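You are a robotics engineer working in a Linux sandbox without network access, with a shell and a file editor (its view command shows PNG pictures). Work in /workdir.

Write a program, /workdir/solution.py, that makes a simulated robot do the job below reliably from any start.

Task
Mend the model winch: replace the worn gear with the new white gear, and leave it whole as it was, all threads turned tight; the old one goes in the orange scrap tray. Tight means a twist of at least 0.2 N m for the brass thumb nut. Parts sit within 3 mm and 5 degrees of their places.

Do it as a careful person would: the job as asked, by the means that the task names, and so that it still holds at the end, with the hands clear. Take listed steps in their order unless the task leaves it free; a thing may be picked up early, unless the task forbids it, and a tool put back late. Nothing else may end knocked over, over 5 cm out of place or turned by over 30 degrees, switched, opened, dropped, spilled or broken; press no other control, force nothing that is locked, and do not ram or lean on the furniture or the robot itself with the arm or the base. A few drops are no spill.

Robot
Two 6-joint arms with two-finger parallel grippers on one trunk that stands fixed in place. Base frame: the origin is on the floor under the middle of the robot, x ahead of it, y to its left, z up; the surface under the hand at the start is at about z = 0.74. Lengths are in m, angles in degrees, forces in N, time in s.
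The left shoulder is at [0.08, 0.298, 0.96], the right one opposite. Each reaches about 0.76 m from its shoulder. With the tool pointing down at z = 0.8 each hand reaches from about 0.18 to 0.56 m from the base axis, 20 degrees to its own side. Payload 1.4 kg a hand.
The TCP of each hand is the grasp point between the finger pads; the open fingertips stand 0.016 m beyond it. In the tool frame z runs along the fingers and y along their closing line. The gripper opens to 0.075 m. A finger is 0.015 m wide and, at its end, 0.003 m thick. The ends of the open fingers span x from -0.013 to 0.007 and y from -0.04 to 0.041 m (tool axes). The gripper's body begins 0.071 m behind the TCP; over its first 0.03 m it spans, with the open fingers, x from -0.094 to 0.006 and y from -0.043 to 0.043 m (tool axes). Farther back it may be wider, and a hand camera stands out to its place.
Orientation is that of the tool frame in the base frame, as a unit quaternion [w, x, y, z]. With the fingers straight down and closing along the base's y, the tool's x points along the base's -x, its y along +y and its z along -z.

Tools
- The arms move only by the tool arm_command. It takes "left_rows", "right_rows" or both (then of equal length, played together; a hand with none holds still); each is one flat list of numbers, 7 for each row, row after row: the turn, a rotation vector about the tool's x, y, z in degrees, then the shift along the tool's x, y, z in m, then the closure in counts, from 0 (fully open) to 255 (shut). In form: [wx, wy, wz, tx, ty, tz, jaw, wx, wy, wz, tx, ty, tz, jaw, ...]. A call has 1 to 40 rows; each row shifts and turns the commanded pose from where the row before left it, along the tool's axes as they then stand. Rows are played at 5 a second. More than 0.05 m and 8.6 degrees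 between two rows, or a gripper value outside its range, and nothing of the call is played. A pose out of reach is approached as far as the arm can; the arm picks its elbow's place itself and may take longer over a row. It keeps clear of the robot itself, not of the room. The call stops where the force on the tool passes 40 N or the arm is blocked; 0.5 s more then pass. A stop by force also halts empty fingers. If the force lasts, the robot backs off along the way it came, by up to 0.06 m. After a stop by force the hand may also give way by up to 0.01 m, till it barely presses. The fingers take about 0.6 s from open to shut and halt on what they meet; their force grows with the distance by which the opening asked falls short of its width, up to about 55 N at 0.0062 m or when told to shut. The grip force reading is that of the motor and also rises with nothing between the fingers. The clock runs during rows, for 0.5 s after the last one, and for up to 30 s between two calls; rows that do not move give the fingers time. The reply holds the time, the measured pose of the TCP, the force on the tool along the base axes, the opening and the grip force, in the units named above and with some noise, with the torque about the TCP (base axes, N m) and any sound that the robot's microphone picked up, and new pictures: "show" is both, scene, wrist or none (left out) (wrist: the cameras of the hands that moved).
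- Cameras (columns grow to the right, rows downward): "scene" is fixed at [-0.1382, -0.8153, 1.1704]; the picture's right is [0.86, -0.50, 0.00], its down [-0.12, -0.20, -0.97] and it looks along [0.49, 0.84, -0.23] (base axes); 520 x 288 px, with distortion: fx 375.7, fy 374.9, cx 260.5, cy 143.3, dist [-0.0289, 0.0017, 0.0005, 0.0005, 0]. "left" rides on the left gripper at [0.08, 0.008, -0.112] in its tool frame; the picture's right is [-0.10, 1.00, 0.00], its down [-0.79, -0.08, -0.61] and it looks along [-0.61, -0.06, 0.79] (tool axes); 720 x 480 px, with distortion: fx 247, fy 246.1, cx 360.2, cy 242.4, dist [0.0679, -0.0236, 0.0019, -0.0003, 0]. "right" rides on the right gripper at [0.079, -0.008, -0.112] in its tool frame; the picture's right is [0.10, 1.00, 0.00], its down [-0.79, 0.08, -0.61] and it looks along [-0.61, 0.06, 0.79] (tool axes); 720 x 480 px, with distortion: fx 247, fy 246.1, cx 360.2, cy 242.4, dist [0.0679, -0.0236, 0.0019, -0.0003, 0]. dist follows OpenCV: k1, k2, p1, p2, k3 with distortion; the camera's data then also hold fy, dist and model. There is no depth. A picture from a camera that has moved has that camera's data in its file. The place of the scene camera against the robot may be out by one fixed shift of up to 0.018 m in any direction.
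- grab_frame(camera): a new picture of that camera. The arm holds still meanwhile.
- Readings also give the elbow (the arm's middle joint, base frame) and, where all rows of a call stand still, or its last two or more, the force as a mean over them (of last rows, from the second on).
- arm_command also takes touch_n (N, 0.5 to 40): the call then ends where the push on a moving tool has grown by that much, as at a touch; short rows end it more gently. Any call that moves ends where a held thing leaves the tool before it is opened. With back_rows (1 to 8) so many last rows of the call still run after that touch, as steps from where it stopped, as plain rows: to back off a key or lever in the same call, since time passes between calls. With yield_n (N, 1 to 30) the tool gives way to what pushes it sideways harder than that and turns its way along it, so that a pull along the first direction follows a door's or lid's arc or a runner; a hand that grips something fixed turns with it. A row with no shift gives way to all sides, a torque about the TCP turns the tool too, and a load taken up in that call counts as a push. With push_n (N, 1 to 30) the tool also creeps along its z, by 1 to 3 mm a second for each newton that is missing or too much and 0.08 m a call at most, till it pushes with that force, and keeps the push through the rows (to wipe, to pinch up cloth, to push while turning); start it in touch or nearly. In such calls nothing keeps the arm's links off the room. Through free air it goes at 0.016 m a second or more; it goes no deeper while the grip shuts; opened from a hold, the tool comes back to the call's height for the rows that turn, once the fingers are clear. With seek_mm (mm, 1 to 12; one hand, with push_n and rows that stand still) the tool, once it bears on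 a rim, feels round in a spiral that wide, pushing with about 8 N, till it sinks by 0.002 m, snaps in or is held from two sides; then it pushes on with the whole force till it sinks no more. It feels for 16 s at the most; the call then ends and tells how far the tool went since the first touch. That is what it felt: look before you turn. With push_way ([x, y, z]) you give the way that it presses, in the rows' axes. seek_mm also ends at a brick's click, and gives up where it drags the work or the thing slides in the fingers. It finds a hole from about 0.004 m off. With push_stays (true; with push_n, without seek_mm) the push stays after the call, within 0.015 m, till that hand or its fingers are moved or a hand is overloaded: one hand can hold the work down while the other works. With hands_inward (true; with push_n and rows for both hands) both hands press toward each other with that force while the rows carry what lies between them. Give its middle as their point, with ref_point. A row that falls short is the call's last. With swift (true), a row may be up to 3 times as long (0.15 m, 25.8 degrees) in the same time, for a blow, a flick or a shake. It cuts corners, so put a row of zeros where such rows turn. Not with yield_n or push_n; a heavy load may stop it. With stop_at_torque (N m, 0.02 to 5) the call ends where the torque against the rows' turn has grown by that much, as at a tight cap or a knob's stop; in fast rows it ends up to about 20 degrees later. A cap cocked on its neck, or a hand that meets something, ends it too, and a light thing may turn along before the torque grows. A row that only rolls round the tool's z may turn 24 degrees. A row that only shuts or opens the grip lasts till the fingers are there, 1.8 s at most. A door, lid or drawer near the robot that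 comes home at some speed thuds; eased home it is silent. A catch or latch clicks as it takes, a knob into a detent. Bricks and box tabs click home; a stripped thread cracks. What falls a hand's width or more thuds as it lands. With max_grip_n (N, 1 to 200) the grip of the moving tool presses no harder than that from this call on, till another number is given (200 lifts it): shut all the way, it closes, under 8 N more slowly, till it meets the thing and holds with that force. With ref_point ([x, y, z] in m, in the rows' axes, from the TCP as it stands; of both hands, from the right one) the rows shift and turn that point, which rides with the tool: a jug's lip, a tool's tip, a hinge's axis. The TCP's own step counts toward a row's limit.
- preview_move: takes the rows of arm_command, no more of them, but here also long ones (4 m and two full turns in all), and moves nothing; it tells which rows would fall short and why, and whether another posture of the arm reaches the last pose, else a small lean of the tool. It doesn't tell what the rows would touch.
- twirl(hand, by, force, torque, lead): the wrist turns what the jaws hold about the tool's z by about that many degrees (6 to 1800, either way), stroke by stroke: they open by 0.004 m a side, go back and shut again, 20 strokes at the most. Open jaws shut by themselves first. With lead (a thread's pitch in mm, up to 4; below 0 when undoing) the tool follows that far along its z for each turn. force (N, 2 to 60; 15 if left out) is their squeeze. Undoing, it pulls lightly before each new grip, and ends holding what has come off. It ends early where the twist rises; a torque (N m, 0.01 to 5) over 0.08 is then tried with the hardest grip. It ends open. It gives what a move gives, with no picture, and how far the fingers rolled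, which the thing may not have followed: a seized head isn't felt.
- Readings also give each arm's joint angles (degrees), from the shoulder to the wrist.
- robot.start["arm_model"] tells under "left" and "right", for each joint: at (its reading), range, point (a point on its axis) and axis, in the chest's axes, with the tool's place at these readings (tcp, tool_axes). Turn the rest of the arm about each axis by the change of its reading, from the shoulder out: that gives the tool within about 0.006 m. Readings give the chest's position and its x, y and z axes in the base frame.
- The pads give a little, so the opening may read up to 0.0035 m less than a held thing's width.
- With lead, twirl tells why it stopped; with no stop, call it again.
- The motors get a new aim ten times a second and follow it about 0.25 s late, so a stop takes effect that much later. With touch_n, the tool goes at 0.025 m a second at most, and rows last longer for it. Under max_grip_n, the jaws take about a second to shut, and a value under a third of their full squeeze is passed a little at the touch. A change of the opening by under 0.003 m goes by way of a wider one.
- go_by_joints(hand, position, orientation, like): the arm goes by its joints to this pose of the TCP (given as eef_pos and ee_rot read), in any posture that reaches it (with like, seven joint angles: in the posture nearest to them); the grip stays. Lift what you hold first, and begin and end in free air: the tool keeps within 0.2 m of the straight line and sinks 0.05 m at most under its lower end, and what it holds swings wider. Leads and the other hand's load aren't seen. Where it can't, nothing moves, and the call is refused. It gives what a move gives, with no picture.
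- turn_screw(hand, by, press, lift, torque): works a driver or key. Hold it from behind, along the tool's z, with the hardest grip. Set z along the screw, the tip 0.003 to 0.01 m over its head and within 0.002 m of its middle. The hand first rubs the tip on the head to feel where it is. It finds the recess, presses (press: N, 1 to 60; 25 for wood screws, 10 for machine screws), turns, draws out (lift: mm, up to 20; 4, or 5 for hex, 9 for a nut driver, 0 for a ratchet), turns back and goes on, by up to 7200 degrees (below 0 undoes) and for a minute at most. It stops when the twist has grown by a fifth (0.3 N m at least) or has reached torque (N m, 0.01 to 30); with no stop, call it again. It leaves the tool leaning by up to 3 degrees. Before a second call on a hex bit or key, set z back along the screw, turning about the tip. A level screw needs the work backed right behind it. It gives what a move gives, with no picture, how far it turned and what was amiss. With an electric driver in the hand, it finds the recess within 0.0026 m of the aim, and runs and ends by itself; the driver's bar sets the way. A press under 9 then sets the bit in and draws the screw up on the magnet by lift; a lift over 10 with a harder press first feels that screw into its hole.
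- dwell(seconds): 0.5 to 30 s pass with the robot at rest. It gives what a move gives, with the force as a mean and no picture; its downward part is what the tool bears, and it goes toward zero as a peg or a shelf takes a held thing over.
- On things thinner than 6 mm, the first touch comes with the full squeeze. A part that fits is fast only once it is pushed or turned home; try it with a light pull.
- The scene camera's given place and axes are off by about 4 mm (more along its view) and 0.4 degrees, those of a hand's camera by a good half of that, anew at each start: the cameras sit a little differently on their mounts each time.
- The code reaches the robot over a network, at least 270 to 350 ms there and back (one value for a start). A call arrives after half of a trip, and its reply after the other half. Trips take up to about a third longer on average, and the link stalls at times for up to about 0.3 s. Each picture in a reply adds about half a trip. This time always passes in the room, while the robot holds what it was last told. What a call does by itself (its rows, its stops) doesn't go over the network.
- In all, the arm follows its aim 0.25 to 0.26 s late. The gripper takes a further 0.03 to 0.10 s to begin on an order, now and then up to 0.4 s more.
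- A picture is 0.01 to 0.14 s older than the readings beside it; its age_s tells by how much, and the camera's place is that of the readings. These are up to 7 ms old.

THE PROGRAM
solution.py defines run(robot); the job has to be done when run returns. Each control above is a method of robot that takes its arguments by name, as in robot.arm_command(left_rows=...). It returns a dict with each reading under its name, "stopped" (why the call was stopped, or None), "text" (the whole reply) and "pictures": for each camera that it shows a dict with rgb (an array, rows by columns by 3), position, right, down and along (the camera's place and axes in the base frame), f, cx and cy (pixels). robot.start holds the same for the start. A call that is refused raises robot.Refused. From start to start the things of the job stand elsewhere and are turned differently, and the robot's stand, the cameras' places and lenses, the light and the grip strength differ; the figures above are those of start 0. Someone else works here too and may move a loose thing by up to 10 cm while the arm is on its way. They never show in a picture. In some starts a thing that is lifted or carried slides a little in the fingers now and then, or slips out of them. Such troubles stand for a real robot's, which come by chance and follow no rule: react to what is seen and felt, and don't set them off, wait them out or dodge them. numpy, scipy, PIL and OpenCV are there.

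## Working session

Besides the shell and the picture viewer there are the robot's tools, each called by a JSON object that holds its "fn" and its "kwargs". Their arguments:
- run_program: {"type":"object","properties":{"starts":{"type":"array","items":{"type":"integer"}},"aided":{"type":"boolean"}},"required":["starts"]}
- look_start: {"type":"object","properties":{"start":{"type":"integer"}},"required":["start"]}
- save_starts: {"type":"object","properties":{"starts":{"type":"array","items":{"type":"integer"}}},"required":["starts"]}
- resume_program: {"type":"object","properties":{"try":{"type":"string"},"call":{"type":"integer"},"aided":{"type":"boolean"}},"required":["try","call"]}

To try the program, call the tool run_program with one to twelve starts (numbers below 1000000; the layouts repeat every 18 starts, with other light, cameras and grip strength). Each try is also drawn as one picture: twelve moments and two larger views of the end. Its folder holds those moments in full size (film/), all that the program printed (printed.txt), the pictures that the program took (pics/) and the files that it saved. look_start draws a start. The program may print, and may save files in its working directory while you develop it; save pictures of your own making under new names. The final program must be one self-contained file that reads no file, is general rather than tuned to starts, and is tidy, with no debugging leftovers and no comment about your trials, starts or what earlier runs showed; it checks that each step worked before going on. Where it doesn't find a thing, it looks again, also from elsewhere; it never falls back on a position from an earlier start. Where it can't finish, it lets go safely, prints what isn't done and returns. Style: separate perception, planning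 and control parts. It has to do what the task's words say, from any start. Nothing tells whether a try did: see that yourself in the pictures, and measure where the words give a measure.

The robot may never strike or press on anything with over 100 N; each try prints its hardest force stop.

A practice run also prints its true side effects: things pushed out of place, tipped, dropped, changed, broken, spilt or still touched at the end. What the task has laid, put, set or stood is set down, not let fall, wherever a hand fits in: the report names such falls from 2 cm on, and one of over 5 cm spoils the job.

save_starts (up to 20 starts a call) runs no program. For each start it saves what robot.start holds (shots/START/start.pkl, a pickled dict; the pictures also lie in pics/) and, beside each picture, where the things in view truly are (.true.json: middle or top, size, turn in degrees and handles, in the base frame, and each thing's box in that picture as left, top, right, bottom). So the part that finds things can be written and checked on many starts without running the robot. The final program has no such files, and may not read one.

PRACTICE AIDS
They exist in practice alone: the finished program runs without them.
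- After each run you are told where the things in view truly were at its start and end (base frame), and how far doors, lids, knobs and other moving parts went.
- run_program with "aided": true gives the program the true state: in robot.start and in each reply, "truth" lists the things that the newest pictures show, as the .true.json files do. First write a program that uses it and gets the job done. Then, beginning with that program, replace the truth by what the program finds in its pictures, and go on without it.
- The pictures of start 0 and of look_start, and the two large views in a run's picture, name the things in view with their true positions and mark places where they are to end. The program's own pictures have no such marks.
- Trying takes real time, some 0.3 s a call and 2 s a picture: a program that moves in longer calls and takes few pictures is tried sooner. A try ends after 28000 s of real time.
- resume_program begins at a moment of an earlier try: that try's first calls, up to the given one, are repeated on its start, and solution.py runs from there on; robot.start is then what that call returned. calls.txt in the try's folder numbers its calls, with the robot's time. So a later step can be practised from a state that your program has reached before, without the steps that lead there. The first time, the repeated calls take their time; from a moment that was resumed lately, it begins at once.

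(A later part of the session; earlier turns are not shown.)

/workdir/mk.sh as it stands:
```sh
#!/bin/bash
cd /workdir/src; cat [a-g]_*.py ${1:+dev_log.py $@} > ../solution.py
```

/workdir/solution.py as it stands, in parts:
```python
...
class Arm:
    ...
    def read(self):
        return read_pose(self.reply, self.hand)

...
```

```bash
cd /workdir; cat src/d_plan.py src/e_arm.py
```

```text
# ======================================================================================
# Planning: reach, grips, free places and ways
# ======================================================================================

class Chain:
    """The joints of one arm, in the base frame as the motors read it. Works on stacks of postures."""

    MARGINS = np.array([5, 5, 34, 3, 10, 5])
    COMFORT = np.array([20, 20, 60, 10, 30, 25])

    def __init__(self, start, hand):
        model = start["arm_model"][hand]
        chest = pose(start["chest position"], np.array(start["chest axes"], float).T)
        self.used = np.flatnonzero(np.linalg.norm(model["axis"], axis=1) > 0.5)
        self.rest = np.array(model["at"], float)[self.used]
        self.range = np.array(model["range"], float)[self.used]
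        self.points = apply(chest, np.array(model["point"])[self.used])
        self.axes = unit(np.array(model["axis"], float)[self.used]) @ chest[:3, :3].T
        self.tool = chest @ pose(model["tcp"], Rotation.from_matrix(np.array(model["tool_axes"]).T).as_matrix())
        self.wrist = apply(inverse(self.tool), self.points[-1])

    def forward(self, angles):
        """The tool's poses, and their turn (degrees) and shift for a degree of each joint."""
        moved, axes, points = np.tile(np.eye(4), (len(angles), 1, 1)), [], []
        for axis, point, change in zip(self.axes, self.points, (angles - self.rest).T):
            axes.append(moved[:, :3, :3] @ axis)
            points.append(moved[:, :3, :3] @ point + moved[:, :3, 3])
            joint = np.tile(np.eye(4), (len(angles), 1, 1))
            joint[:, :3, :3] = turn(change[:, None] * axis, 1)
            joint[:, :3, 3] = point - joint[:, :3, :3] @ point
            moved = moved @ joint
        tools = moved @ self.tool
        slopes = np.concatenate([axes, np.radians(np.cross(axes, tools[:, :3, 3] - points))], -1)
        return tools, slopes.transpose(1, 2, 0)

    def solve(self, targets):
        """Joint angles for each pose, and the strain of each posture: 0 at ease, infinite out of reach."""
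        targets = np.asarray(targets)
        angles = np.tile(self.rest, (len(targets), 1))
        scale = np.array([1, 1, 1, 300, 300, 300])
        for _ in range(18):
            tools, slopes = self.forward(angles)
            miss = scale * np.hstack([turn_of(targets[:, :3, :3] @ tools[:, :3, :3].transpose(0, 2, 1)),
                                      targets[:, :3, 3] - tools[:, :3, 3]])
            if np.abs(miss).max() < 0.01:
                break
            slopes = (slopes * scale[:, None]).transpose(0, 2, 1)
            step = np.linalg.solve(slopes @ slopes.transpose(0, 2, 1) + 1e-3 * np.eye(6), slopes @ miss[..., None])[..., 0]
            angles = angles + step * np.minimum(1, 30 / (np.abs(step).max(1, keepdims=True) + 1e-9))
            angles[:, 2] = np.maximum(angles[:, 2], self.range[2, 0] + 8)
        angles = wrapped(angles)
        room = np.minimum(angles - self.range[:, 0], self.range[:, 1] - angles)
        strain = (np.maximum((self.COMFORT - room) / (self.COMFORT - self.MARGINS), 0) ** 2).sum(1)
        return angles, np.where((room > self.MARGINS).all(1) & (np.abs(miss).max(1) < 0.3), strain, np.inf)


PINCH = np.array([-1, 0, 16]) * MM
EASY_TILTS = (0, 8, 16, 24, 32)
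TILTS = (*EASY_TILTS, 40)
YAWS = np.arange(0, 360, 10)


def gripper_points(gap):
    """Points on the fingers, the gripper's body and the camera, in the tool frame."""
    points = []
    for z in np.arange(16, -61, -4):
        back = np.interp(-z, [-16, 50], [-7, -94])
        thick = np.interp(-z, [-16, 8, 16, 45, 60], [2.5, 7, 10, 21, 25])
        points += [(x, side * (gap / MM / 2 + y), z) for x in np.linspace(back, 7, int((7 - back) / 7) + 2)
                   for y in np.linspace(0, thick, int(thick / 8) + 2) for side in (-1, 1)]
    body = grid(np.linspace(-94, 7, 14), np.linspace(-50, 50, 14), [-62])
    camera = grid(np.linspace(55, 110, 6), np.linspace(-30, 30, 7), [-90])
    return np.vstack([points, body, camera]) * MM


def pinch_pose(point, yaw, tilt):
    """The tool with its fingertips no lower than the point, leaning back by tilt about their closing line."""
    rotation = turn(Z, yaw) @ turn(Y, -tilt) @ POINTING_DOWN
    return pose(point + 7 * MM * np.sin(np.radians(tilt)) * Z - rotation @ PINCH, rotation)


def grips_on(part, tilt):
    """The tool's poses in the frame of a part that it grips."""
    return [pinch_pose(hold * Y + part.tip_height * Z, yaw, tilt)
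            for hold in part.holds for yaw in ([90] if part.round else [90, 270])]


def holding(part, place, grip, like):
    """The tool's pose that holds a part at a place; turned like the given pose if the part is round."""
    tool = place @ grip
    return turned_about(tool, place[:3, 3], Z, yaw_of(like @ inverse(tool))) if part.round else tool


def above(tool, solids, load=None):
    """The tool raised, where need be, so that fingertips and load (points in its frame) pass over the solids."""
    points = apply(tool, FINGERTIPS if load is None else np.vstack([FINGERTIPS, load]))
    lift = (np.clip(off_board(points), 45 * MM, 120 * MM) - points[:, 2]).max()
    for solid in solids:
        level = np.c_[points[:, :2], np.full(len(points), solid.top)]
        beyond = np.maximum(solid.distance(level) - 40 * MM, 0)
        lift = max(lift, (solid.top + 14 * MM - beyond - points[:, 2]).max())
    return raised(tool, max(lift, 0))


FINGERTIPS = grid([-7, 7], [-35, 0, 35], [16]) * MM


def load_points(part, grip):
    return apply(inverse(grip), np.vstack([solid.corners() for solid in part.solids()]))


def best_stance(arm, scene, part, place, grip, turns):
    """The cost and the tool's pose for holding the part at a place, turned by one of turns; or (inf, None)."""
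    solids = scene.obstacles(without=part)
    tools = [place @ pose(rotation=turn(Z, angle)) @ grip for angle in turns]
    lift = (above(tools[0], solids, load_points(part, grip)) - tools[0])[2, 3]
    angles, strain = arm.postures(tools + [raised(tool, lift) for tool in tools])
    costs = strain.reshape(2, -1).max(0) + 0.002 * np.abs(angles[:len(tools), -1])
    points = np.vstack([gripper_points(gap) for gap in (part.width, part.opening)])
    best = np.inf, None
    for k in np.argsort(costs):
        if costs[k] >= best[0]:
            break
        shape = apply(tools[k], points)
        lowest = shape[:, 2].min()
        room = min([solid.distance(shape).min() for solid in solids if solid.top > lowest + 1 * MM] + [1])
        beyond_board = max(0, shape[:, 0].max() - BOARD_CENTRE[0] - BOARD_HALF[0])
        cost = costs[k] + 2 * max(0, 1 - room / (12 * MM)) ** 2 + (beyond_board / (60 * MM)) ** 2
        if room > 3 * MM and cost < best[0]:
            best = cost, tools[k]
    return best


def plan_release(arm, scene, part, grip, places):
    """The cost, the place and the tool's pose for the best of the places, which come in order of liking."""
    best = np.inf, None, None
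    for rank, place in enumerate(places):
        if 0.15 * rank < best[0]:
            cost, tool = best_stance(arm, scene, part, place, grip, YAWS if part.round else [0])
            if cost + 0.15 * rank < best[0]:
                best = cost + 0.15 * rank, place, tool
    return best


def plan_grip(arms, scene, part, places, tilts=TILTS):
    """The arm and the tool's pose for taking the part so that it can go to one of the places; or None."""
    best, choice = np.inf, None
    for tilt in tilts:
        for arm in arms:
            for grip in grips_on(part, tilt):
                off_centre = abs(apply(grip, PINCH)[1]) / (4 * MM)
                effort = (tilt / 25) ** 2 + off_centre + (0.3 if arm.parked else 0)
                if effort >= best:
                    continue
                cost, tool = best_stance(arm, scene, part, part.place, grip, YAWS if part.round else [0])
                if effort + cost < best:
                    cost += effort + plan_release(arm, scene, part, grip, places)[0]
                    if cost < best:
                        best, choice = cost, (arm, tool)
    return choice


def plan_strokes(arms, nut_place):
    """The arm, its tilt and the range of yaws for turning a nut; or None."""
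    yaws = np.arange(0, 360, 5)
    best, choice = 0, None
    for arm in arms:
        for tilt in EASY_TILTS:
            tools = [pinch_pose(nut_place[:3, 3] + height * Z, yaw, tilt) for height in (0, 35 * MM) for yaw in yaws]
            angles, strain = arm.postures(tools)
            usable = np.isfinite(strain).reshape(2, -1).all(0)
            for first in np.flatnonzero(usable & ~np.roll(usable, 1)):
                run = (first + np.arange(np.argmin(np.roll(usable, -first)))) % len(yaws)
                span = 5 * (len(run) - 1)
                worth = span - 1.5 * tilt - 40 * strain[run].mean() - (10 if arm.parked else 0)
                if span >= 40 and worth + 100 > best:
                    best, choice = worth + 100, (arm, tilt, yaws[first], yaws[first] + span)
    return choice


def plan_view_of(arms, scene, point):
    """The arm and a tool pose from which its camera sees the point well; or two Nones."""
    best, choice = np.inf, (None, None)
    for arm in arms:
        toward = unit((point - arm.shoulder())[:2])
        for back, tilt, aside in grid([0, 0.05, 0.1], [0, 15, 30], [-40, 0, 40]):
            yaw = np.degrees(np.arctan2(toward[1], toward[0])) + aside
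            tool = pinch_pose(np.array([*(point[:2] - back * toward), 0.08]), yaw, tilt)
            tool = above(tool, scene.obstacles(without=arm.part), arm.load())
            cost = 10 * back + tilt / 40 + abs(aside) / 200 + (0.5 if arm.parked else 0)
            if cost < best and (cost := cost + arm.postures([tool])[1][0]) < best:
                best, choice = cost, (arm, tool)
    return choice


def room_at(part, centres, solids):
    """How far the part's outline, set at each of the centres, stays from the solids."""
    spine = np.outer(np.linspace(-1, 1, 1 if part.round else 11) * part.half[1], Y)
    points = (np.c_[centres, np.zeros(len(centres))][:, None] + spine).reshape(-1, 3)
    room = np.min([solid.distance(points + solid.top * Z) for solid in solids], 0)
    return room.reshape(len(centres), -1).min(1) - part.radius - part.half[0]


def free_places(scene, part, count=8):
    """Places on the board to lay a part aside, the handiest first."""
    places, solids = [], scene.obstacles(without=part)
    rails = np.array([[RAIL_X, 0]])
    if part is scene.bar:
        if room_at(part, rails, scene.standing(without=part))[0] > 12 * MM:
            places.append(pose((RAIL_X, 0, RAIL_TOP)))
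    elif scene.bar.mounted:
        solids = solids + [solid.moved(free_places(scene, scene.bar)[0]) for solid in scene.bar.solids()]
    inset = BOARD_HALF - part.half - part.radius - 20 * MM
    centres = BOARD_CENTRE + grid(*(np.arange(-h, h, 8 * MM) for h in inset))
    room = room_at(part, centres, solids)
    cost = np.linalg.norm(centres - part.home[:2, 3], axis=1) + np.maximum(centres[:, 0] + 60 * MM, 0)
    cost = np.where(room > 14 * MM, cost + 4 * np.maximum(30 * MM - room, 0), np.inf)
    while len(places) < count and np.isfinite(cost.min()):
        centre = centres[cost.argmin()]
        places.append(pose((*centre, 0)))
        cost[np.linalg.norm(centres - centre, axis=1) < 45 * MM] = np.inf
    return places


def tray_places(scene):
    return [scene.tray.place @ pose((x, 0, scene.tray.floor)) for x in (0, -12 * MM, 12 * MM)]


def wiggled(tool, radius, part):
    """Poses that spiral out from the tool's pose and back to it, with a little twist."""
    angles = np.linspace(0, 6 * np.pi, 25)[1:] if radius else np.zeros(1)
    radii = radius * np.minimum(1, np.minimum(angles, angles[-1] - angles) / 5)
    twist = (2.0 if part.round else 0.4) / MM
    return [shifted(turned_about(tool, tool[:3, 3], Z, twist * r * np.sin(1.67 * a)), r * np.array([np.cos(a), np.sin(a), 0]))
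            for a, r in zip(angles, radii)]


def plan_way(arm, scene, target):
    """Poses from where the tool is to above the target: up, then by the joints' shortest way over all things."""
    solids, load = scene.obstacles(without=arm.part), arm.load()

    def clear(tool):
        return raised(above(raised(tool, -arm.errors.doubt(tool)), solids, load), arm.errors.doubt(tool))

    ends = [clear(arm.planned), clear(target)]
    first, last = arm.chain.solve([arm.errors.reading_for(end) for end in ends])[0]
    count = int(max(np.linalg.norm((ends[1] - ends[0])[:3, 3]) / 0.025, np.abs(last - first).max() / 7)) + 1
    between = arm.chain.forward(np.linspace(first, last, count + 1)[1:-1])[0] if count > 1 else []
    return [ends[0]] + [clear(arm.errors.true_for(tool)) for tool in between] + [ends[1]]


# ======================================================================================
# Control: one arm
# ======================================================================================

FULL_GAP, SHUT = 75 * MM, 255
MOST_LEAD = np.array([5, 5, 5, 12 * MM, 12 * MM, 12 * MM])
# Tolerances: sideways, in height, and in degrees.
ROUGH, FINE = np.array([(2 * MM, 2.5 * MM, 3), (1.2 * MM, 1.4 * MM, 2)])


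class Trouble(Exception):
    """A step could not be finished."""


class Stuck(Trouble):
    """A part does not come off its pins."""


class ErrorMap:
    """Relates a hand's readings to its true poses, by blending what pictures have shown."""

    def __init__(self, wrist):
        self.wrist = np.r_[wrist, 1]
        self.reads, self.trues = np.zeros((2, 0, 4, 4))
        self.heading = np.eye(3)

    def learn(self, read, true):
        kept = pose_distance(self.trues, true) > 25 * MM
        self.reads, self.trues = (np.concatenate([old[kept][-30:], [new]])
                                  for old, new in ((self.reads, read), (self.trues, true)))
        reads, trues = ((poses @ self.wrist)[:, :2] for poses in (self.reads, self.trues))
        moments = (reads - reads.mean(0)).T @ (trues - trues.mean(0))
        self.heading = turn(Z, yaw_of(moments + 0.005 * (read[:3, :3] @ true[:3, :3].T)[:2, :2]))

    def convert(self, given, sources, targets, heading):
        weights = (pose_distance(sources, given) + 5 * MM) ** -3
        weights[-1] *= 3
        weights /= weights.sum()
        wrists = (targets @ self.wrist)[:, :3] + ((given - sources) @ self.wrist)[:, :3] @ heading.T
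        u, _, v = np.linalg.svd(np.einsum("n,nij,nkj->ik", weights, targets[:, :3, :3], sources[:, :3, :3]))
        rotation = u @ v @ given[:3, :3]
        return pose(weights @ wrists - rotation @ self.wrist[:3], rotation)

    def doubt(self, true):
        return min(0.07 * pose_distance(self.trues, true).min(), 20 * MM)

    def reading_for(self, true):
        return self.convert(true, self.trues, self.reads, self.heading)

    def true_for(self, reading):
        return self.convert(reading, self.reads, self.trues, self.heading.T)


class Arm:
    """Moves one hand to true poses in the board frame."""

    def __init__(self, robot, hand):
        self.robot, self.hand = robot, hand
        self.reply = robot.start
        self.chain = Chain(robot.start, hand)
        self.errors = ErrorMap(self.chain.wrist)
        self.mount = None                # the camera's pose on the tool
        self.aim = self.read             # the commanded pose
        self.goal = None                 # the true pose that it is meant to give
        self.sag = np.zeros(6)           # by what the command has to lead the reading everywhere
        self.trim = np.zeros(6)          # and by what more, against friction, just here
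        self.jaw = 0
        self.parked = False
        self.part, self.grip = None, None   # what it holds, and the tool's pose in that part's frame

    @property
    def read(self):
        return read_pose(self.reply, self.hand)

    @property
    def tool(self):
        return self.errors.true_for(self.read)

    @property
    def planned(self):
        return self.tool if self.goal is None else self.goal

    @property
    def gap(self):
        return self.reply[self.hand + "_finger_gap"]

    def pull(self):
        """The force with which the tool is held down."""
        return -self.reply[self.hand + "_ft_force"][2]

    def twist(self):
        """The torque on the tool about the upright."""
        return self.reply[self.hand + "_ft_torque"][2]

    def load(self):
        return None if self.part is None else load_points(self.part, self.grip)

    def shoulder(self):
        return self.errors.true_for(pose(self.chain.points[0], self.read[:3, :3]))[:3, 3]

    def postures(self, tools):
        return self.chain.solve([self.errors.reading_for(tool) for tool in tools])

    def rows_through(self, aims, longest):
        rows, at = [], self.aim
        for aim in aims:
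            for step in steps_between(at, aim, longest * 0.045, longest * 8.5):
                local = inverse(at) @ step
                rows.append([*turn_of(local[:3, :3]), *local[:3, 3], self.jaw])
                at = step
        return rows

    def play(self, aims, gap=None, rest=0, show=False, **options):
        """Set the jaws, then lead the command through the aims. Tells whether nothing stopped it."""
        if gap is not None:
            self.jaw = float(np.clip(SHUT * (1 - gap / FULL_GAP), 0, SHUT))
        still = [[0, 0, 0, 0, 0, 0, self.jaw]]
        rows = still * (gap is not None) + self.rows_through(aims, 3 if options.get("swift") else 1) + still * rest
        stopped = short = False
        while rows and not stopped:
            flat, rows = [float(x) for row in rows[:40] for x in row], rows[40:]
            shown = {"show": "wrist"} if show and not rows else {}
            try:
                self.reply = self.robot.arm_command(**{self.hand + "_rows": flat}, **shown, **options)
            except self.robot.Refused as refusal:
                raise Trouble(f"a move of the {self.hand} arm was refused ({refusal})") from None
            stopped, short = bool(self.reply["stopped"]), short or "out of reach" in self.reply["text"]
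        if stopped or short:
            self.aim, self.goal, self.trim = self.read, None, np.zeros(6)
        elif aims:
            self.aim = aims[-1]
        if aims and self.part is not None and not self.part.lost and (stopped or not self.grips(self.part)):
            self.check_load()
        return not stopped

    def check_load(self):
        """Shut the fingers anew and feel for the held part. One that has slipped may still be caught awry."""
        part = self.part
        self.play([], gap=0, rest=2)
        if not self.grips(part):
            part.lost = True
            if self.gap < 3 * MM:
                self.let_go()
            raise Trouble(f"the {part.name} slipped in the fingers")

    def grips(self, part):
        return abs(self.gap + 1 * MM - part.width) < 5 * MM

    def let_go(self):
        """Note that the hand is empty. Gives the part that it held."""
        part, self.part = self.part, None
        part.place = upright(self.tool @ inverse(self.grip))
        return part

    def move(self, *targets, step=0.03, swing=8.0, **how):
        """Go straight through the true poses."""
        aims, at = [], self.planned
        for target in targets:
            for there in steps_between(at, target, step, swing):
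                self.trim = self.trim * np.exp(-pose_distance(at, there) / (40 * MM))
                aims.append(offset_by(self.errors.reading_for(there), self.sag + self.trim))
                at = there
        self.goal = at
        return self.play(aims, **how)

    def correct(self, goal, down=None, wiggle=0.0, **how):
        """Lead the command on by most of what the hand lacks to a true pose nearby; in height by down, if given."""
        self.goal, wanted = goal, self.errors.reading_for(goal)
        step = 0.7 * offset_between(self.read, wanted)
        if down is None:
            self.sag += 0.15 * (offset_between(self.read, self.aim) - self.sag)
        else:
            step[5] = -down
        lead = np.clip(offset_between(wanted, offset_by(self.aim, step)), -MOST_LEAD, MOST_LEAD)
        self.trim = lead - self.sag
        aim = offset_by(wanted, lead)
        return self.play(wiggled(aim, wiggle, self.part) if wiggle else [aim], **how)

    def misses(self, goal):
        """How far the fingertips, or the held part's holes, are off: sideways, in height, and in degrees."""
        points = [PINCH] if self.part is None else apply(inverse(self.grip), np.outer(self.part.pins, Y))
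        tool = self.tool
        miss = apply(goal, points) - apply(tool, points)
        return np.array([np.hypot(*miss[:, :2].T).max(), np.abs(miss[:, 2]).max(),
                         np.linalg.norm(offset_between(tool, goal)[:3])])

    def near(self, goal, tolerance):
        return (self.misses(goal) < tolerance).all()

    def lean(self, depth, **how):
        """Drop all corrections and aim that far under where the tool is."""
        self.trim = np.zeros(6)
        return self.move(raised(self.tool, -depth), **how)

    def settle(self, goal, tolerance, tries=5):
        """Correct until the readings agree with a true pose nearby."""
        for _ in range(tries):
            if self.near(goal, 0.8 * tolerance) or not self.correct(goal):
                break

    def picture(self):
        if self.hand not in self.reply.get("pictures", {}):
            self.reply = {**self.reply, **self.robot.grab_frame(camera=self.hand)}
        picture = Picture(self.reply, self.hand)
        if self.mount is not None:
            cover_gripper(picture, self.mount)
        return picture
```

```bash
cd /workdir; cat src/f_skills.py src/g_job.py
```

```text
# ======================================================================================
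# Control: looking, carrying and fitting
# ======================================================================================

CARRY_GRIP = 30
NARROW_LEEWAY = 8 * MM
SURPRISE = 9 * MM
PARKING = {"left": (0.2, 0.4, 1.0), "right": (0.2, -0.4, 1.0)}
LOOKOUTS = ((0.30, 0.16, 0), (0.33, 0.16, -35), (0.33, 0.22, 35))
SWEEP = np.array([(65, -30, 0), (65, 110, 0), (-60, 170, 0), (-100, 0, 0), (-60, -170, 0), (65, -150, 0),
                  (-160, -90, 0), (-160, 90, 0), (0, 270, 0), (0, -270, 0)]) * MM


class Worker:
    """Works on the scene with one arm at a time."""

    def __init__(self, robot):
        self.scene = Scene()
        self.arms = [Arm(robot, hand) for hand in HANDS]
        self.views = {}

    def get_bearings(self):
        """Find the cameras' seats on the hands, then the board; from other places if need be."""
        for lookout in (None, *LOOKOUTS):
            board = None
            for arm, side in zip(self.arms, (1, -1)):
                if lookout is not None:
                    x, y, yaw = lookout
                    arm.play([pose((x, side * y, 1.0), turn(Z, side * yaw) @ POINTING_DOWN)], gap=FULL_GAP, rest=1)
                arm.mount, share = find_mount(arm.picture())
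                picture = arm.picture()
                if share > 0.5 and self.scene.discover(picture, arm.read @ arm.mount):
                    self.learn(arm, picture)
                    board = arm.read @ inverse(arm.tool)
            if board is not None:
                for arm in self.arms:
                    if arm.hand not in self.views:
                        arm.errors.learn(arm.read, inverse(board) @ arm.read)
                return
        raise Trouble("the winch is not in sight")

    def learn(self, arm, picture):
        arm.errors.learn(arm.read, picture.camera @ inverse(arm.mount))
        self.views[arm.hand] = picture

    def look(self, arm):
        """Learn from a picture where the hand and its load truly are. A surprise has to show twice."""
        part, last = arm.part, arm.tool
        if part is not None:
            part.place = last @ inverse(arm.grip)
        for _ in range(3):
            picture, expected = arm.picture(), arm.tool
            wrist = apply(expected, arm.chain.wrist)
            guesses = [expected] + [turned_about(expected, wrist, axis, 4) for axis in (X, -X, Y, -Y)]
            self.scene.locate(picture, [guess @ arm.mount for guess in guesses])
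            tool = picture.camera @ inverse(arm.mount)
            if min(pose_distance(tool, expected), pose_distance(tool, last)) < SURPRISE:
                break
            last = tool
            arm.play([], rest=2, show=True)
        if picture.located:
            self.learn(arm, picture)
        if part is not None:
            part.place = measure_held(picture, part, tool @ inverse(arm.grip), tool)
            arm.grip = inverse(part.place) @ tool
        return picture

    def find(self, part):
        """Look for a loose part: where it was, where pictures hint at it, then all over the board and beside it."""
        arms = [arm for arm in self.arms if arm.part is not None] or self.arms
        points = [(1, point) for point in SWEEP] + ([] if part.place is None else [(-1, part.place[:3, 3])])
        pictures, followed = list(self.views.values()), []
        while points and len(followed) < 20:
            leads = [lead[:3, 3] for picture in pictures for lead in self.scene.leads(picture, part)]
            points = sorted(points + [(2 * (off_board(lead) > 0), lead) for lead in leads], key=lambda entry: entry[0])
            point, pictures = points.pop(0)[1], []
            if all(np.linalg.norm(point - other) > 25 * MM for other in followed):
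                followed.append(point)
                arm, tool = plan_view_of(arms, self.scene, point)
                if arm is not None:
                    pictures = [self.travel(arm, tool, gap=FULL_GAP if arm.part is None else None)]
                    if self.scene.sight(pictures[0], part):
                        return
        raise Trouble(f"the {part.name} is not to be found")

    def cross(self, arm, target, **how):
        """Rise clear of all things and go over them to above the target."""
        start, *way = plan_way(arm, self.scene, target)
        if start[2, 3] > arm.tool[2, 3] + 2 * MM:
            arm.move(start, step=0.012)
            arm.settle(start, 2 * ROUGH, tries=2)
        if not arm.move(*way, **how):
            raise Trouble(f"the {arm.hand} arm was stopped on its way")

    def park(self, arm):
        if not arm.parked:
            self.cross(arm, arm.errors.true_for(pose(PARKING[arm.hand], POINTING_DOWN)))
            arm.parked = True

    def travel(self, arm, target, gap=None):
        """Go to above the target, with the other arm out of the way, and look."""
        for other in self.arms:
            if other is not arm:
                self.park(other)
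        arm.parked = False
        self.cross(arm, target, gap=gap, rest=1, show=True)
        return self.look(arm)

    def align(self, arm, goal, tolerance, watch=None):
        """Bring the tool to goal(), which may change with each picture. Tells whether it is seen to be near enough."""
        if arm.goal is None or pose_distance(arm.goal, goal()) > 5 * MM:
            arm.move(goal(), step=0.012)
        for _ in range(4):
            arm.settle(goal(), tolerance)
            picture = self.look(arm)
            seen = watch is not None and self.scene.measure(picture, watch)
            if arm.near(goal(), tolerance):
                break
        return (picture.located or seen) and arm.near(goal(), 2 * tolerance)

    def reach_for(self, part, places):
        """Bring open fingers round a part, so that it can go to one of the places. Gives the arm."""
        for _ in range(5):
            plan = plan_grip(self.arms, self.scene, part, places)
            if plan is None:
                part.leeway = NARROW_LEEWAY
                raise Trouble(f"the {part.name} is out of reach")
            arm, stance = plan
            expected, grip = part.place, inverse(part.place) @ stance

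            def at(lift):
                return lambda: raised(holding(part, part.place, grip, stance), lift)

            picture = self.travel(arm, stance, gap=part.opening)
            if not part.mounted and not self.scene.sight(picture, part):
                self.find(part)
            elif self.scene.review(picture, part, part.place) and np.linalg.norm((part.place - expected)[:3, 3]) < 6 * MM:
                hovering = self.align(arm, at(part.height - part.tip_height + 6 * MM), ROUGH, part)
                if hovering and (part.seen or part.mounted):
                    arm.move(at(2 * MM)(), step=0.008)
                    if self.align(arm, at(0), FINE, part):
                        return arm
        raise Trouble(f"the fingers do not get round the {part.name}")

    def take(self, part, places):
        """Grip a part and lift it, off its pins if it is on any. Gives the arm."""
        arm = self.reach_for(part, places)
        arm.play([], gap=0, max_grip_n=CARRY_GRIP)
        if not arm.grips(part):
            raise Trouble(f"the fingers missed the {part.name}")
        arm.lean(3 * MM, rest=1, show=True)
        self.scene.measure(self.look(arm), part)
        start = arm.tool
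        arm.part, arm.grip = part, inverse(part.place) @ start
        mounted, part.mounted, part.leeway = part.mounted, False, Part.leeway
        if mounted and not self.comes_off(arm):
            arm.move(start, step=0.004)
            self.open_up(arm).mounted = True
            raise Stuck(f"the {part.name} does not come off")
        top = raised(start, (part.pin_top - part.place[2, 3] if mounted else 0) + 14 * MM)
        arm.move(top, step=0.006)
        arm.settle(top, 2 * ROUGH, tries=3)
        self.look(arm)
        return arm

    def comes_off(self, arm):
        """Pull the held part gently up its pins. Tells whether it follows."""
        start = arm.tool
        for lift in (12 * MM, 18 * MM):
            arm.move(raised(start, lift), step=0.004, rest=2, show=True)
            seen = self.look(arm).located
            if seen and (arm.tool - start)[2, 3] > 2.5 * MM:
                return True
            if arm.pull() > 6:
                return False
        return not seen

    def lower(self, arm, goal, wiggles):
        """Lower the held part to goal() with a light push, wiggling it if it hangs. Gives the height that it lacks."""
        arm.move(raised(goal(), -2 * MM), step=0.004, rest=1, show=True)
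        for wiggle in (0, *wiggles):
            self.look(arm)
            if (arm.tool - goal())[2, 3] < 1.2 * MM:
                break
            arm.correct(goal(), down=2 * MM, wiggle=wiggle, rest=1, show=True)
        else:
            self.look(arm)
        return (arm.tool - goal())[2, 3]

    def open_up(self, arm):
        """Ease off, open the fingers and draw them up off the part. Gives the part."""
        arm.lean(0)
        here, part = arm.tool, arm.let_go()
        arm.play([], gap=part.opening)
        arm.move(raised(here, part.height - part.tip_height + 14 * MM), step=0.008, rest=1, show=True)
        return part

    def set_down(self, arm, places, into=None):
        """Carry the held part to one of places(), which may lie in a container, and set it down there."""
        part, scene = arm.part, self.scene
        for _ in range(5):
            _, place, stance = plan_release(arm, scene, part, arm.grip, places())
            if stance is None:
                raise Trouble(f"no place for the {part.name} is in reach")

            def at(lift):
                return lambda: raised(holding(part, place, arm.grip, stance), lift)

            if scene.review(self.travel(arm, stance), part, place):
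                if into is not None and not into.seen:
                    self.find(into)
                    continue
                self.align(arm, at(24 * MM), ROUGH)
                if scene.review(self.look(arm), part, place):
                    break
        else:
            raise Trouble(f"the place for the {part.name} does not stay clear")
        if self.lower(arm, at(0), (0, 0)) > 5 * MM:
            raise Trouble(f"the {part.name} does not get down")
        self.open_up(arm)
        part.place[2, 3] = place[2, 3]
        if not scene.measure(self.look(arm), part):
            self.find(part)

    def feel_onto_pins(self, arm, at):
        """Creep down onto the pins, steered by pictures; where the part bears on them, rub it about there."""
        part = arm.part

        def clearance():
            return apply(part.place, np.outer(part.pins, Y))[:, 2].max() - part.pin_top

        def step(down, wiggle=0.0):
            arm.correct(at(part.place[2, 3])(), down=down, wiggle=wiggle, show=True)
            return self.look(arm)

        for _ in range(12):
            true = arm.near(at(part.place[2, 3])(), (0.7 * MM, np.inf, 1.2))
            if clearance() < (3 * MM if true else 1 * MM):
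                break
            step(1.6 * MM if true or clearance() > 5 * MM else 0.3 * MM)
        for down, wiggle in np.array([(2, 0), (2, 0), (2, 0), (2, 0), (0, 1.5), (0, 2.5), (0, 3.5), (0, 4.5)]) * MM:
            picture = step(down, wiggle)
            if clearance() < -2.5 * MM:
                return True
            if wiggle and self.scene.measure(picture, part, raised(part.place, -clearance())):
                arm.grip = inverse(part.place) @ arm.tool
        return False

    def thread(self, arm):
        """Lead the held part onto its pins and down to where it comes to rest."""
        part, scene = arm.part, self.scene
        rest = scene.seat(part)[2, 3]
        stance = plan_release(arm, scene, part, arm.grip, [scene.seat(part)])[2]
        if stance is None:
            raise Trouble(f"the place of the {part.name} is out of reach")

        def at(foot):
            return lambda: holding(part, scene.seat(part, foot), arm.grip, stance)

        self.travel(arm, stance)
        if not any(self.align(arm, at(part.pin_top + 9 * MM), ROUGH) and self.feel_onto_pins(arm, at) for _ in range(3)):
            raise Trouble(f"the {part.name} does not go onto its pins")
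        if self.lower(arm, at(rest), (2 * MM, 3 * MM)) > 4.5 * MM:
            raise Trouble(f"the {part.name} hangs on its pins")
        self.open_up(arm)
        part.mounted, part.place = True, scene.seat(part)
        if not scene.measure(self.look(arm), part):
            part.mounted, part.lost = False, True
            self.find(part)
        if not scene.seated(part):
            raise Trouble(f"the {part.name} does not sit right")

    def free_hands(self):
        """Set down what a hand holds, at a free place or else right below it, and open the fingers."""
        for arm in self.arms:
            part = arm.part
            if part is not None and not part.lost:
                with suppress(Trouble):
                    self.set_down(arm, lambda: free_places(self.scene, part))
            if arm.part is not None:
                part.lost, foot = True, (arm.tool @ inverse(arm.grip))[2, 3]
                arm.move(raised(arm.tool, TABLE - foot), step=0.005, touch_n=8)
                self.open_up(arm)
            if arm.jaw == SHUT:
                arm.play([], gap=arm.gap + 19 * MM)


class NutTurner:
    """Turns a nut about its stud, stroke by stroke. way is 1 to undo it and -1 to do it up."""

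    def __init__(self, worker, nut, way):
        plan = plan_strokes(worker.arms, nut.place)
        if plan is None:
            raise Trouble(f"the {nut.name} is out of reach")
        self.worker, self.nut, self.way = worker, nut, way
        self.arm, self.tilt, *ends = plan
        self.first, self.last = ends[::way]
        self.yaw, self.turns = self.first, 0.0
        self.pace = 14 if self.tilt == 0 else 8
        worker.travel(self.arm, self.at(self.first), gap=nut.opening)
        worker.align(self.arm, lambda: self.at(self.first, nut.height), ROUGH, nut)

    @property
    def rise(self):
        return self.nut.place[2, 3] - NUT_SEAT

    def at(self, yaw, lift=0.0):
        return pinch_pose(self.nut.place[:3, 3] + (self.nut.tip_height + lift) * Z, yaw, self.tilt)

    @property
    def room(self):
        """How many degrees are left of this stroke."""
        return abs(self.last - self.yaw)

    def arc(self, yaw, pace):
        return np.linspace(self.yaw, yaw, int(abs(yaw - self.yaw) / pace) + 2)[1:]

    def wind_back(self):
        """Open the fingers, go back to the start of a stroke, and see how high the nut stands."""
        if self.yaw != self.first:
            self.arm.move(*(self.at(yaw, 4 * MM) for yaw in self.arc(self.first, 1.5 * self.pace)),
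                          gap=self.nut.opening, swing=25, swift=True)
        self.yaw = self.first
        if not self.worker.align(self.arm, lambda: self.at(self.first), 1.5 * FINE, self.nut):
            raise Trouble(f"the fingers do not get round the {self.nut.name}")
        seen = THREAD_TURNS - self.rise / THREAD_PITCH
        self.nut.engaged = np.clip(self.nut.engaged, seen - 3, seen + 3)

    def turn(self, grip, degrees=360, pace=None, push=0.0, rest=0):
        """Grip and turn on by so many degrees, at most to the end of the stroke. pace is in degrees a row."""
        if self.turns > 2 * THREAD_TURNS:
            raise Trouble(f"the {self.nut.name} turns without end")
        arm, start, pace = self.arm, self.yaw, pace or self.pace
        end = start + self.way * min(degrees, self.room)
        tools = [self.at(yaw, (yaw - start) / 360 * THREAD_PITCH - push) for yaw in self.arc(end, pace)]
        done = arm.move(*tools, gap=None if arm.jaw == SHUT else 0, max_grip_n=grip, swing=25, swift=pace > 8, rest=rest)
        if not done or not arm.grips(self.nut):
            raise Trouble(f"the fingers slid off the {self.nut.name}")
        undone = (end - start) / 360
        self.yaw, self.turns = end, self.turns + abs(undone)
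        self.nut.engaged -= undone
        rise = np.clip(self.rise + undone * THREAD_PITCH, 0, THREAD_LENGTH)
        self.nut.place = self.worker.scene.seat(self.nut, NUT_SEAT + rise)

    def leave(self):
        """Let go, draw the fingers up, and see how high the nut stands."""
        self.arm.move(self.at(self.yaw, self.nut.height + 10 * MM), gap=self.nut.opening, step=0.008, rest=1, show=True)
        self.worker.scene.measure(self.worker.look(self.arm), self.nut)


# ======================================================================================
# The job
# ======================================================================================

ATTEMPTS = 5
LIGHT_GRIP, HARD_GRIP = 18, 60
# As read from the motors, whose friction adds up to 0.1 N m to the nut's own twist.
SNUG_TWIST, TIGHT_TWIST = 0.14, 0.34


def move_aside(worker, part):
    worker.set_down(worker.take(part, free_places(worker.scene, part)), lambda: free_places(worker.scene, part))


def lay_aside(worker, part):
    if part.mounted:
        move_aside(worker, part)


def unscrew(worker, nut):
    """Ease the nut loose with a hard grip, then spin it until it stands on top of its thread, and a little on."""
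    turner = NutTurner(worker, nut, 1)
    while nut.engaged > -0.5:
        turner.wind_back()
        if turner.turns == 0 or turner.rise < 0.8 * MM:
            turner.turn(HARD_GRIP, 45, pace=4)
        turner.turn(CARRY_GRIP, 360 * max(nut.engaged + 0.6, 0))
    nut.engaged = 0
    turner.leave()


def take_off_nut(worker, nut):
    if nut.mounted and nut.engaged > 0:
        unscrew(worker, nut)
    try:
        lay_aside(worker, nut)
    except Stuck:
        nut.engaged = 1.5
        raise


def scrap(worker, gear):
    scene = worker.scene
    if gear.mounted or not scene.in_tray(gear.place):
        worker.set_down(worker.take(gear, tray_places(scene)), lambda: tray_places(scene), scene.tray)
    if not scene.in_tray(gear.place):
        raise Trouble(f"the {gear.name} missed the tray")


def check_scrap(worker, gear):
    worker.find(worker.scene.tray)
    worker.find(gear)
    scrap(worker, gear)


def fit(worker, part):
    scene = worker.scene
    if not scene.seated(part):
        if plan_grip(worker.arms, scene, part, [scene.seat(part)], EASY_TILTS) is None:
            move_aside(worker, part)
        worker.thread(worker.take(part, [scene.seat(part)]))


def tighten(turner):
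    """Turn in small steps with a hard grip until two readings in a row show enough twist. Gives the last."""
    most, twists = turner.turns + 3, [0.0, 0.0]
    turner.wind_back()
    while min(twists[-2:]) < TIGHT_TWIST:
        if turner.turns > most:
            raise Trouble(f"the {turner.nut.name} does not get tight")
        if turner.room < 1:
            turner.wind_back()
        turner.turn(HARD_GRIP, 14 if twists[-1] < SNUG_TWIST else 4, pace=7, rest=2)
        twists.append(turner.arm.twist())
    return twists[-1]


def screw_down(worker, nut):
    """Spin the nut down with a light grip until it nearly bears on the bar, then tighten it."""
    turner = NutTurner(worker, nut, -1)
    while nut.engaged < THREAD_TURNS - 0.3:
        turner.wind_back()
        turner.turn(LIGHT_GRIP, 360 * max(THREAD_TURNS - 0.2 - nut.engaged, 0), push=2 * MM)
    twist = tighten(turner)
    turner.leave()
    if turner.rise > 2.5 * MM:
        raise Trouble(f"the {nut.name} binds before it is down")
    print(f"The {nut.name} is down and tight, at a twist of {twist:.2f} N m.")


def put_on_nut(worker, nut):
    fit(worker, nut)
    screw_down(worker, nut)


def steps_of(scene):
    return [("find the {}", Worker.find, scene.white), ("find the {}", Worker.find, scene.tray),
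            *(("take off the {}", take_off_nut, nut) for nut in scene.nuts),
            ("lift off the {}", lay_aside, scene.bar), ("lift off the {}", lay_aside, scene.drum),
            ("put the {} in the tray", scrap, scene.worn),
            *(("fit the {}", fit, part) for part in (scene.white, scene.drum, scene.bar)),
            *(("screw the {} tight", put_on_nut, nut) for nut in scene.nuts),
            ("see that the {} is still in the tray", check_scrap, scene.worn)]


def see_through(worker, step, part):
    """Do a step. After a mishap free the hands, find what was lost and begin the step anew."""
    for attempts_left in reversed(range(ATTEMPTS)):
        try:
            for lost in [other for other in worker.scene.parts if other.lost]:
                worker.find(lost)
            return step(worker, part)
        except Trouble as trouble:
            worker.free_hands()
            if not attempts_left:
                raise
            print(f"Once more, as {trouble}.")


def run(robot):
    worker = Worker(robot)
    steps = steps_of(worker.scene)
    try:
        worker.get_bearings()
        while steps:
            see_through(worker, *steps[0][1:])
            steps.pop(0)
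        print("Done: the winch is whole, with the white gear in it, and the worn gear lies in the tray.")
    except Trouble as trouble:
        print(f"Stopped, as {trouble}. Not done:", "; ".join(words.format(part.name) for words, _, part in steps))
    for arm in worker.arms:
        if len(arm.errors.reads):
            with suppress(Trouble):
                worker.park(arm)
```

```bash
cd /workdir; ./mk.sh; cat > /tmp/unused.py <<'E'
import ast,collections,re
src=open('/workdir/solution.py').read(); t=ast.parse(src)
defs=set(); uses=collections.Counter()
for n in ast.walk(t):
    if isinstance(n,(ast.FunctionDef,ast.ClassDef)): defs.add(n.name)
    elif isinstance(n,ast.Name):
        (defs.add(n.id) if isinstance(n.ctx,ast.Store) else uses.update([n.id]))
    elif isinstance(n,ast.Attribute):
        (defs.add(n.attr) if isinstance(n.ctx,ast.Store) else uses.update([n.attr]))
print('unused:',sorted(d for d in defs if not uses[d]))
for f in ast.walk(t):
    if isinstance(f,ast.FunctionDef):
        names={n.id for n in ast.walk(f) if isinstance(n,ast.Name) and isinstance(n.ctx,ast.Load)}
        st={n.id for n in ast.walk(f) if isinstance(n,ast.Name) and isinstance(n.ctx,ast.Store)}
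        a=[x.arg for x in f.args.args if x.arg not in names and x.arg not in('self','cls')]
        u=[x for x in st if x not in names and x!='_']
        if a or u: print(f.name,f.lineno,'args',a,'locals',u)
print('long lines',[(i+1,len(l)) for i,l in enumerate(src.split('\n')) if len(l)>120])
print(len(src.split('\n')))
E
python3 /tmp/unused.py; diff <(cat old/src_022/[a-g]_*.py) solution.py
```

```text
unused: ['TIP', '_', '__init__', 'tilt_of']
plan_strokes 1041 args [] locals ['angles']
likeness 580 args ['light'] locals []
long lines [(247, 128), (644, 130), (715, 129), (743, 122), (749, 122), (926, 123), (1112, 126), (1475, 122), (1599, 121), (1674, 121)]
1823
457c457
< CRADLE_SOLID = Solid((0, 0), HOUSING_HALF + 13 * MM, 0, 0, 6 * MM)
---
> CRADLE_SOLIDS = [Solid((0, s * 63 * MM), (48 * MM, 25 * MM), 0, 0, 6 * MM) for s in (-1, 1)]
560a561
>     leeway = 19 * MM  # by how much wider the fingers open round it
561a563
>     holds = (0.0,)    # where it may be gripped, along its y
570a573,576
>     @property
>     def opening(self):
>         return self.width + self.leeway
> 
653c659,660
<     width, tip_height, pin_top, pins = 28 * MM, 1.5 * MM, STUD_TOP, (-STUD_Y, STUD_Y)
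---
>     width, tip_height, holds = 28 * MM, 1.5 * MM, (0.0, -18 * MM, 18 * MM)
>     pin_top, pins = STUD_TOP, (-STUD_Y, STUD_Y)
729c736,737
<     return picture.camera @ fit.in_camera if fit.share > part.least_share and fit.matched >= 15 else None, fit.matched
---
>     least = part.least_share + (0.2 if off_board(guesses[0][:3, 3]) > 0 else 0)  # other things lie beside the board
>     return picture.camera @ fit.in_camera if fit.share > least and fit.matched >= 15 else None, fit.matched
792c800
<         return [HOUSING_SOLID, CRADLE_SOLID, *RAIL_SOLIDS, *self.standing(without)]
---
>         return [HOUSING_SOLID, *CRADLE_SOLIDS, *RAIL_SOLIDS, *self.standing(without)]
820a829,838
>     def floor_at(self, part, place):
>         """The height at which a loose part rests: in the tray, on the table, on the rails or on the board."""
>         if part is not self.tray and self.in_tray(place):
>             return self.tray.place[2, 3] + self.tray.floor
>         if off_board(place[:3, 3]) > 0:
>             return TABLE
>         shape = part.solids()[0].moved(place)
>         spines = [grid(RAIL_X + np.linspace(-18, 18, 7) * MM, [side * RAIL_Y], [place[2, 3] + MM]) for side in (-1, 1)]
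>         return RAIL_TOP * np.mean([part is self.bar and shape.distance(spine).min() <= 0 for spine in spines])
> 
822c840
<         """Rough places where the picture may show a loose part: on the board, on the table or in the tray."""
---
>         """Rough places where the picture may show a loose part."""
825,827d842
<             floor = TABLE if off_board(lead[:3, 3]) > 0 else 0
<             if part is not self.tray and self.in_tray(lead):
<                 floor = self.tray.place[2, 3] + self.tray.floor
829c844
<             leads.append(shifted(lead, ray * floor / ray[2]))
---
>             leads.append(shifted(lead, ray * self.floor_at(part, lead) / ray[2]))
847a863
>             part.place = raised(part.place, self.floor_at(part, part.place) - part.place[2, 3])
938,941d953
< def opening_for(part):
<     return part.width + 19 * MM
< 
< 
948,950c960,963
< def grip_on(part, tilt):
<     """The tool's pose in the frame of a part that it grips."""
<     return pinch_pose(part.tip_height * Z, 90, tilt)
---
> def grips_on(part, tilt):
>     """The tool's poses in the frame of a part that it grips."""
>     return [pinch_pose(hold * Y + part.tip_height * Z, yaw, tilt)
>             for hold in part.holds for yaw in ([90] if part.round else [90, 270])]
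984c997
<     points = np.vstack([gripper_points(gap) for gap in (part.width, opening_for(part))])
---
>     points = np.vstack([gripper_points(gap) for gap in (part.width, part.opening)])
1015,1016c1028,1030
<             for side in [0] if part.round else [0, 180]:
<                 effort = (tilt / 25) ** 2 + (0.3 if arm.parked else 0)
---
>             for grip in grips_on(part, tilt):
>                 off_centre = abs(apply(grip, PINCH)[1]) / (4 * MM)
>                 effort = (tilt / 25) ** 2 + off_centre + (0.3 if arm.parked else 0)
1019d1032
<                 grip = pose(rotation=turn(Z, side)) @ grip_on(part, tilt)
1248,1254c1261,1262
<         if self.part is not None and aims:
<             if stopped:
<                 self.play([], gap=0, rest=2)
<             if not self.grips(self.part):
<                 part = self.let_go()
<                 part.place[2, 3], part.lost = 0, True
<                 raise Trouble(f"the {part.name} slipped out of the fingers")
---
>         if aims and self.part is not None and not self.part.lost and (stopped or not self.grips(self.part)):
>             self.check_load()
1256a1265,1274
>     def check_load(self):
>         """Shut the fingers anew and feel for the held part. One that has slipped may still be caught awry."""
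>         part = self.part
>         self.play([], gap=0, rest=2)
>         if not self.grips(part):
>             part.lost = True
>             if self.gap < 3 * MM:
>                 self.let_go()
>             raise Trouble(f"the {part.name} slipped in the fingers")
> 
1325a1344
> NARROW_LEEWAY = 8 * MM
1444a1464
>                 part.leeway = NARROW_LEEWAY
1452c1472
<             picture = self.travel(arm, stance, gap=opening_for(part))
---
>             picture = self.travel(arm, stance, gap=part.opening)
1473c1493
<         mounted, part.mounted = part.mounted, False
---
>         mounted, part.mounted, part.leeway = part.mounted, False, Part.leeway
1512c1532
<         arm.play([], gap=opening_for(part))
---
>         arm.play([], gap=part.opening)
1595,1596c1615,1616
<             try:
<                 if part is not None:
---
>             if part is not None and not part.lost:
>                 with suppress(Trouble):
1598,1601c1618,1621
<             except Trouble:
<                 if arm.part is not None:
<                     arm.move(raised(arm.tool, TABLE - part.place[2, 3]), step=0.005, touch_n=8)
<                     self.open_up(arm).lost = True
---
>             if arm.part is not None:
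>                 part.lost, foot = True, (arm.tool @ inverse(arm.grip))[2, 3]
>                 arm.move(raised(arm.tool, TABLE - foot), step=0.005, touch_n=8)
>                 self.open_up(arm)
1618c1638
<         worker.travel(self.arm, self.at(self.first), gap=opening_for(nut))
---
>         worker.travel(self.arm, self.at(self.first), gap=nut.opening)
1640c1660
<                           gap=opening_for(self.nut), swing=25, swift=True)
---
>                           gap=self.nut.opening, swing=25, swift=True)
1665c1685
<         self.arm.move(self.at(self.yaw, self.nut.height + 10 * MM), gap=opening_for(self.nut), step=0.008, rest=1, show=True)
---
>         self.arm.move(self.at(self.yaw, self.nut.height + 10 * MM), gap=self.nut.opening, step=0.008, rest=1, show=True)
```

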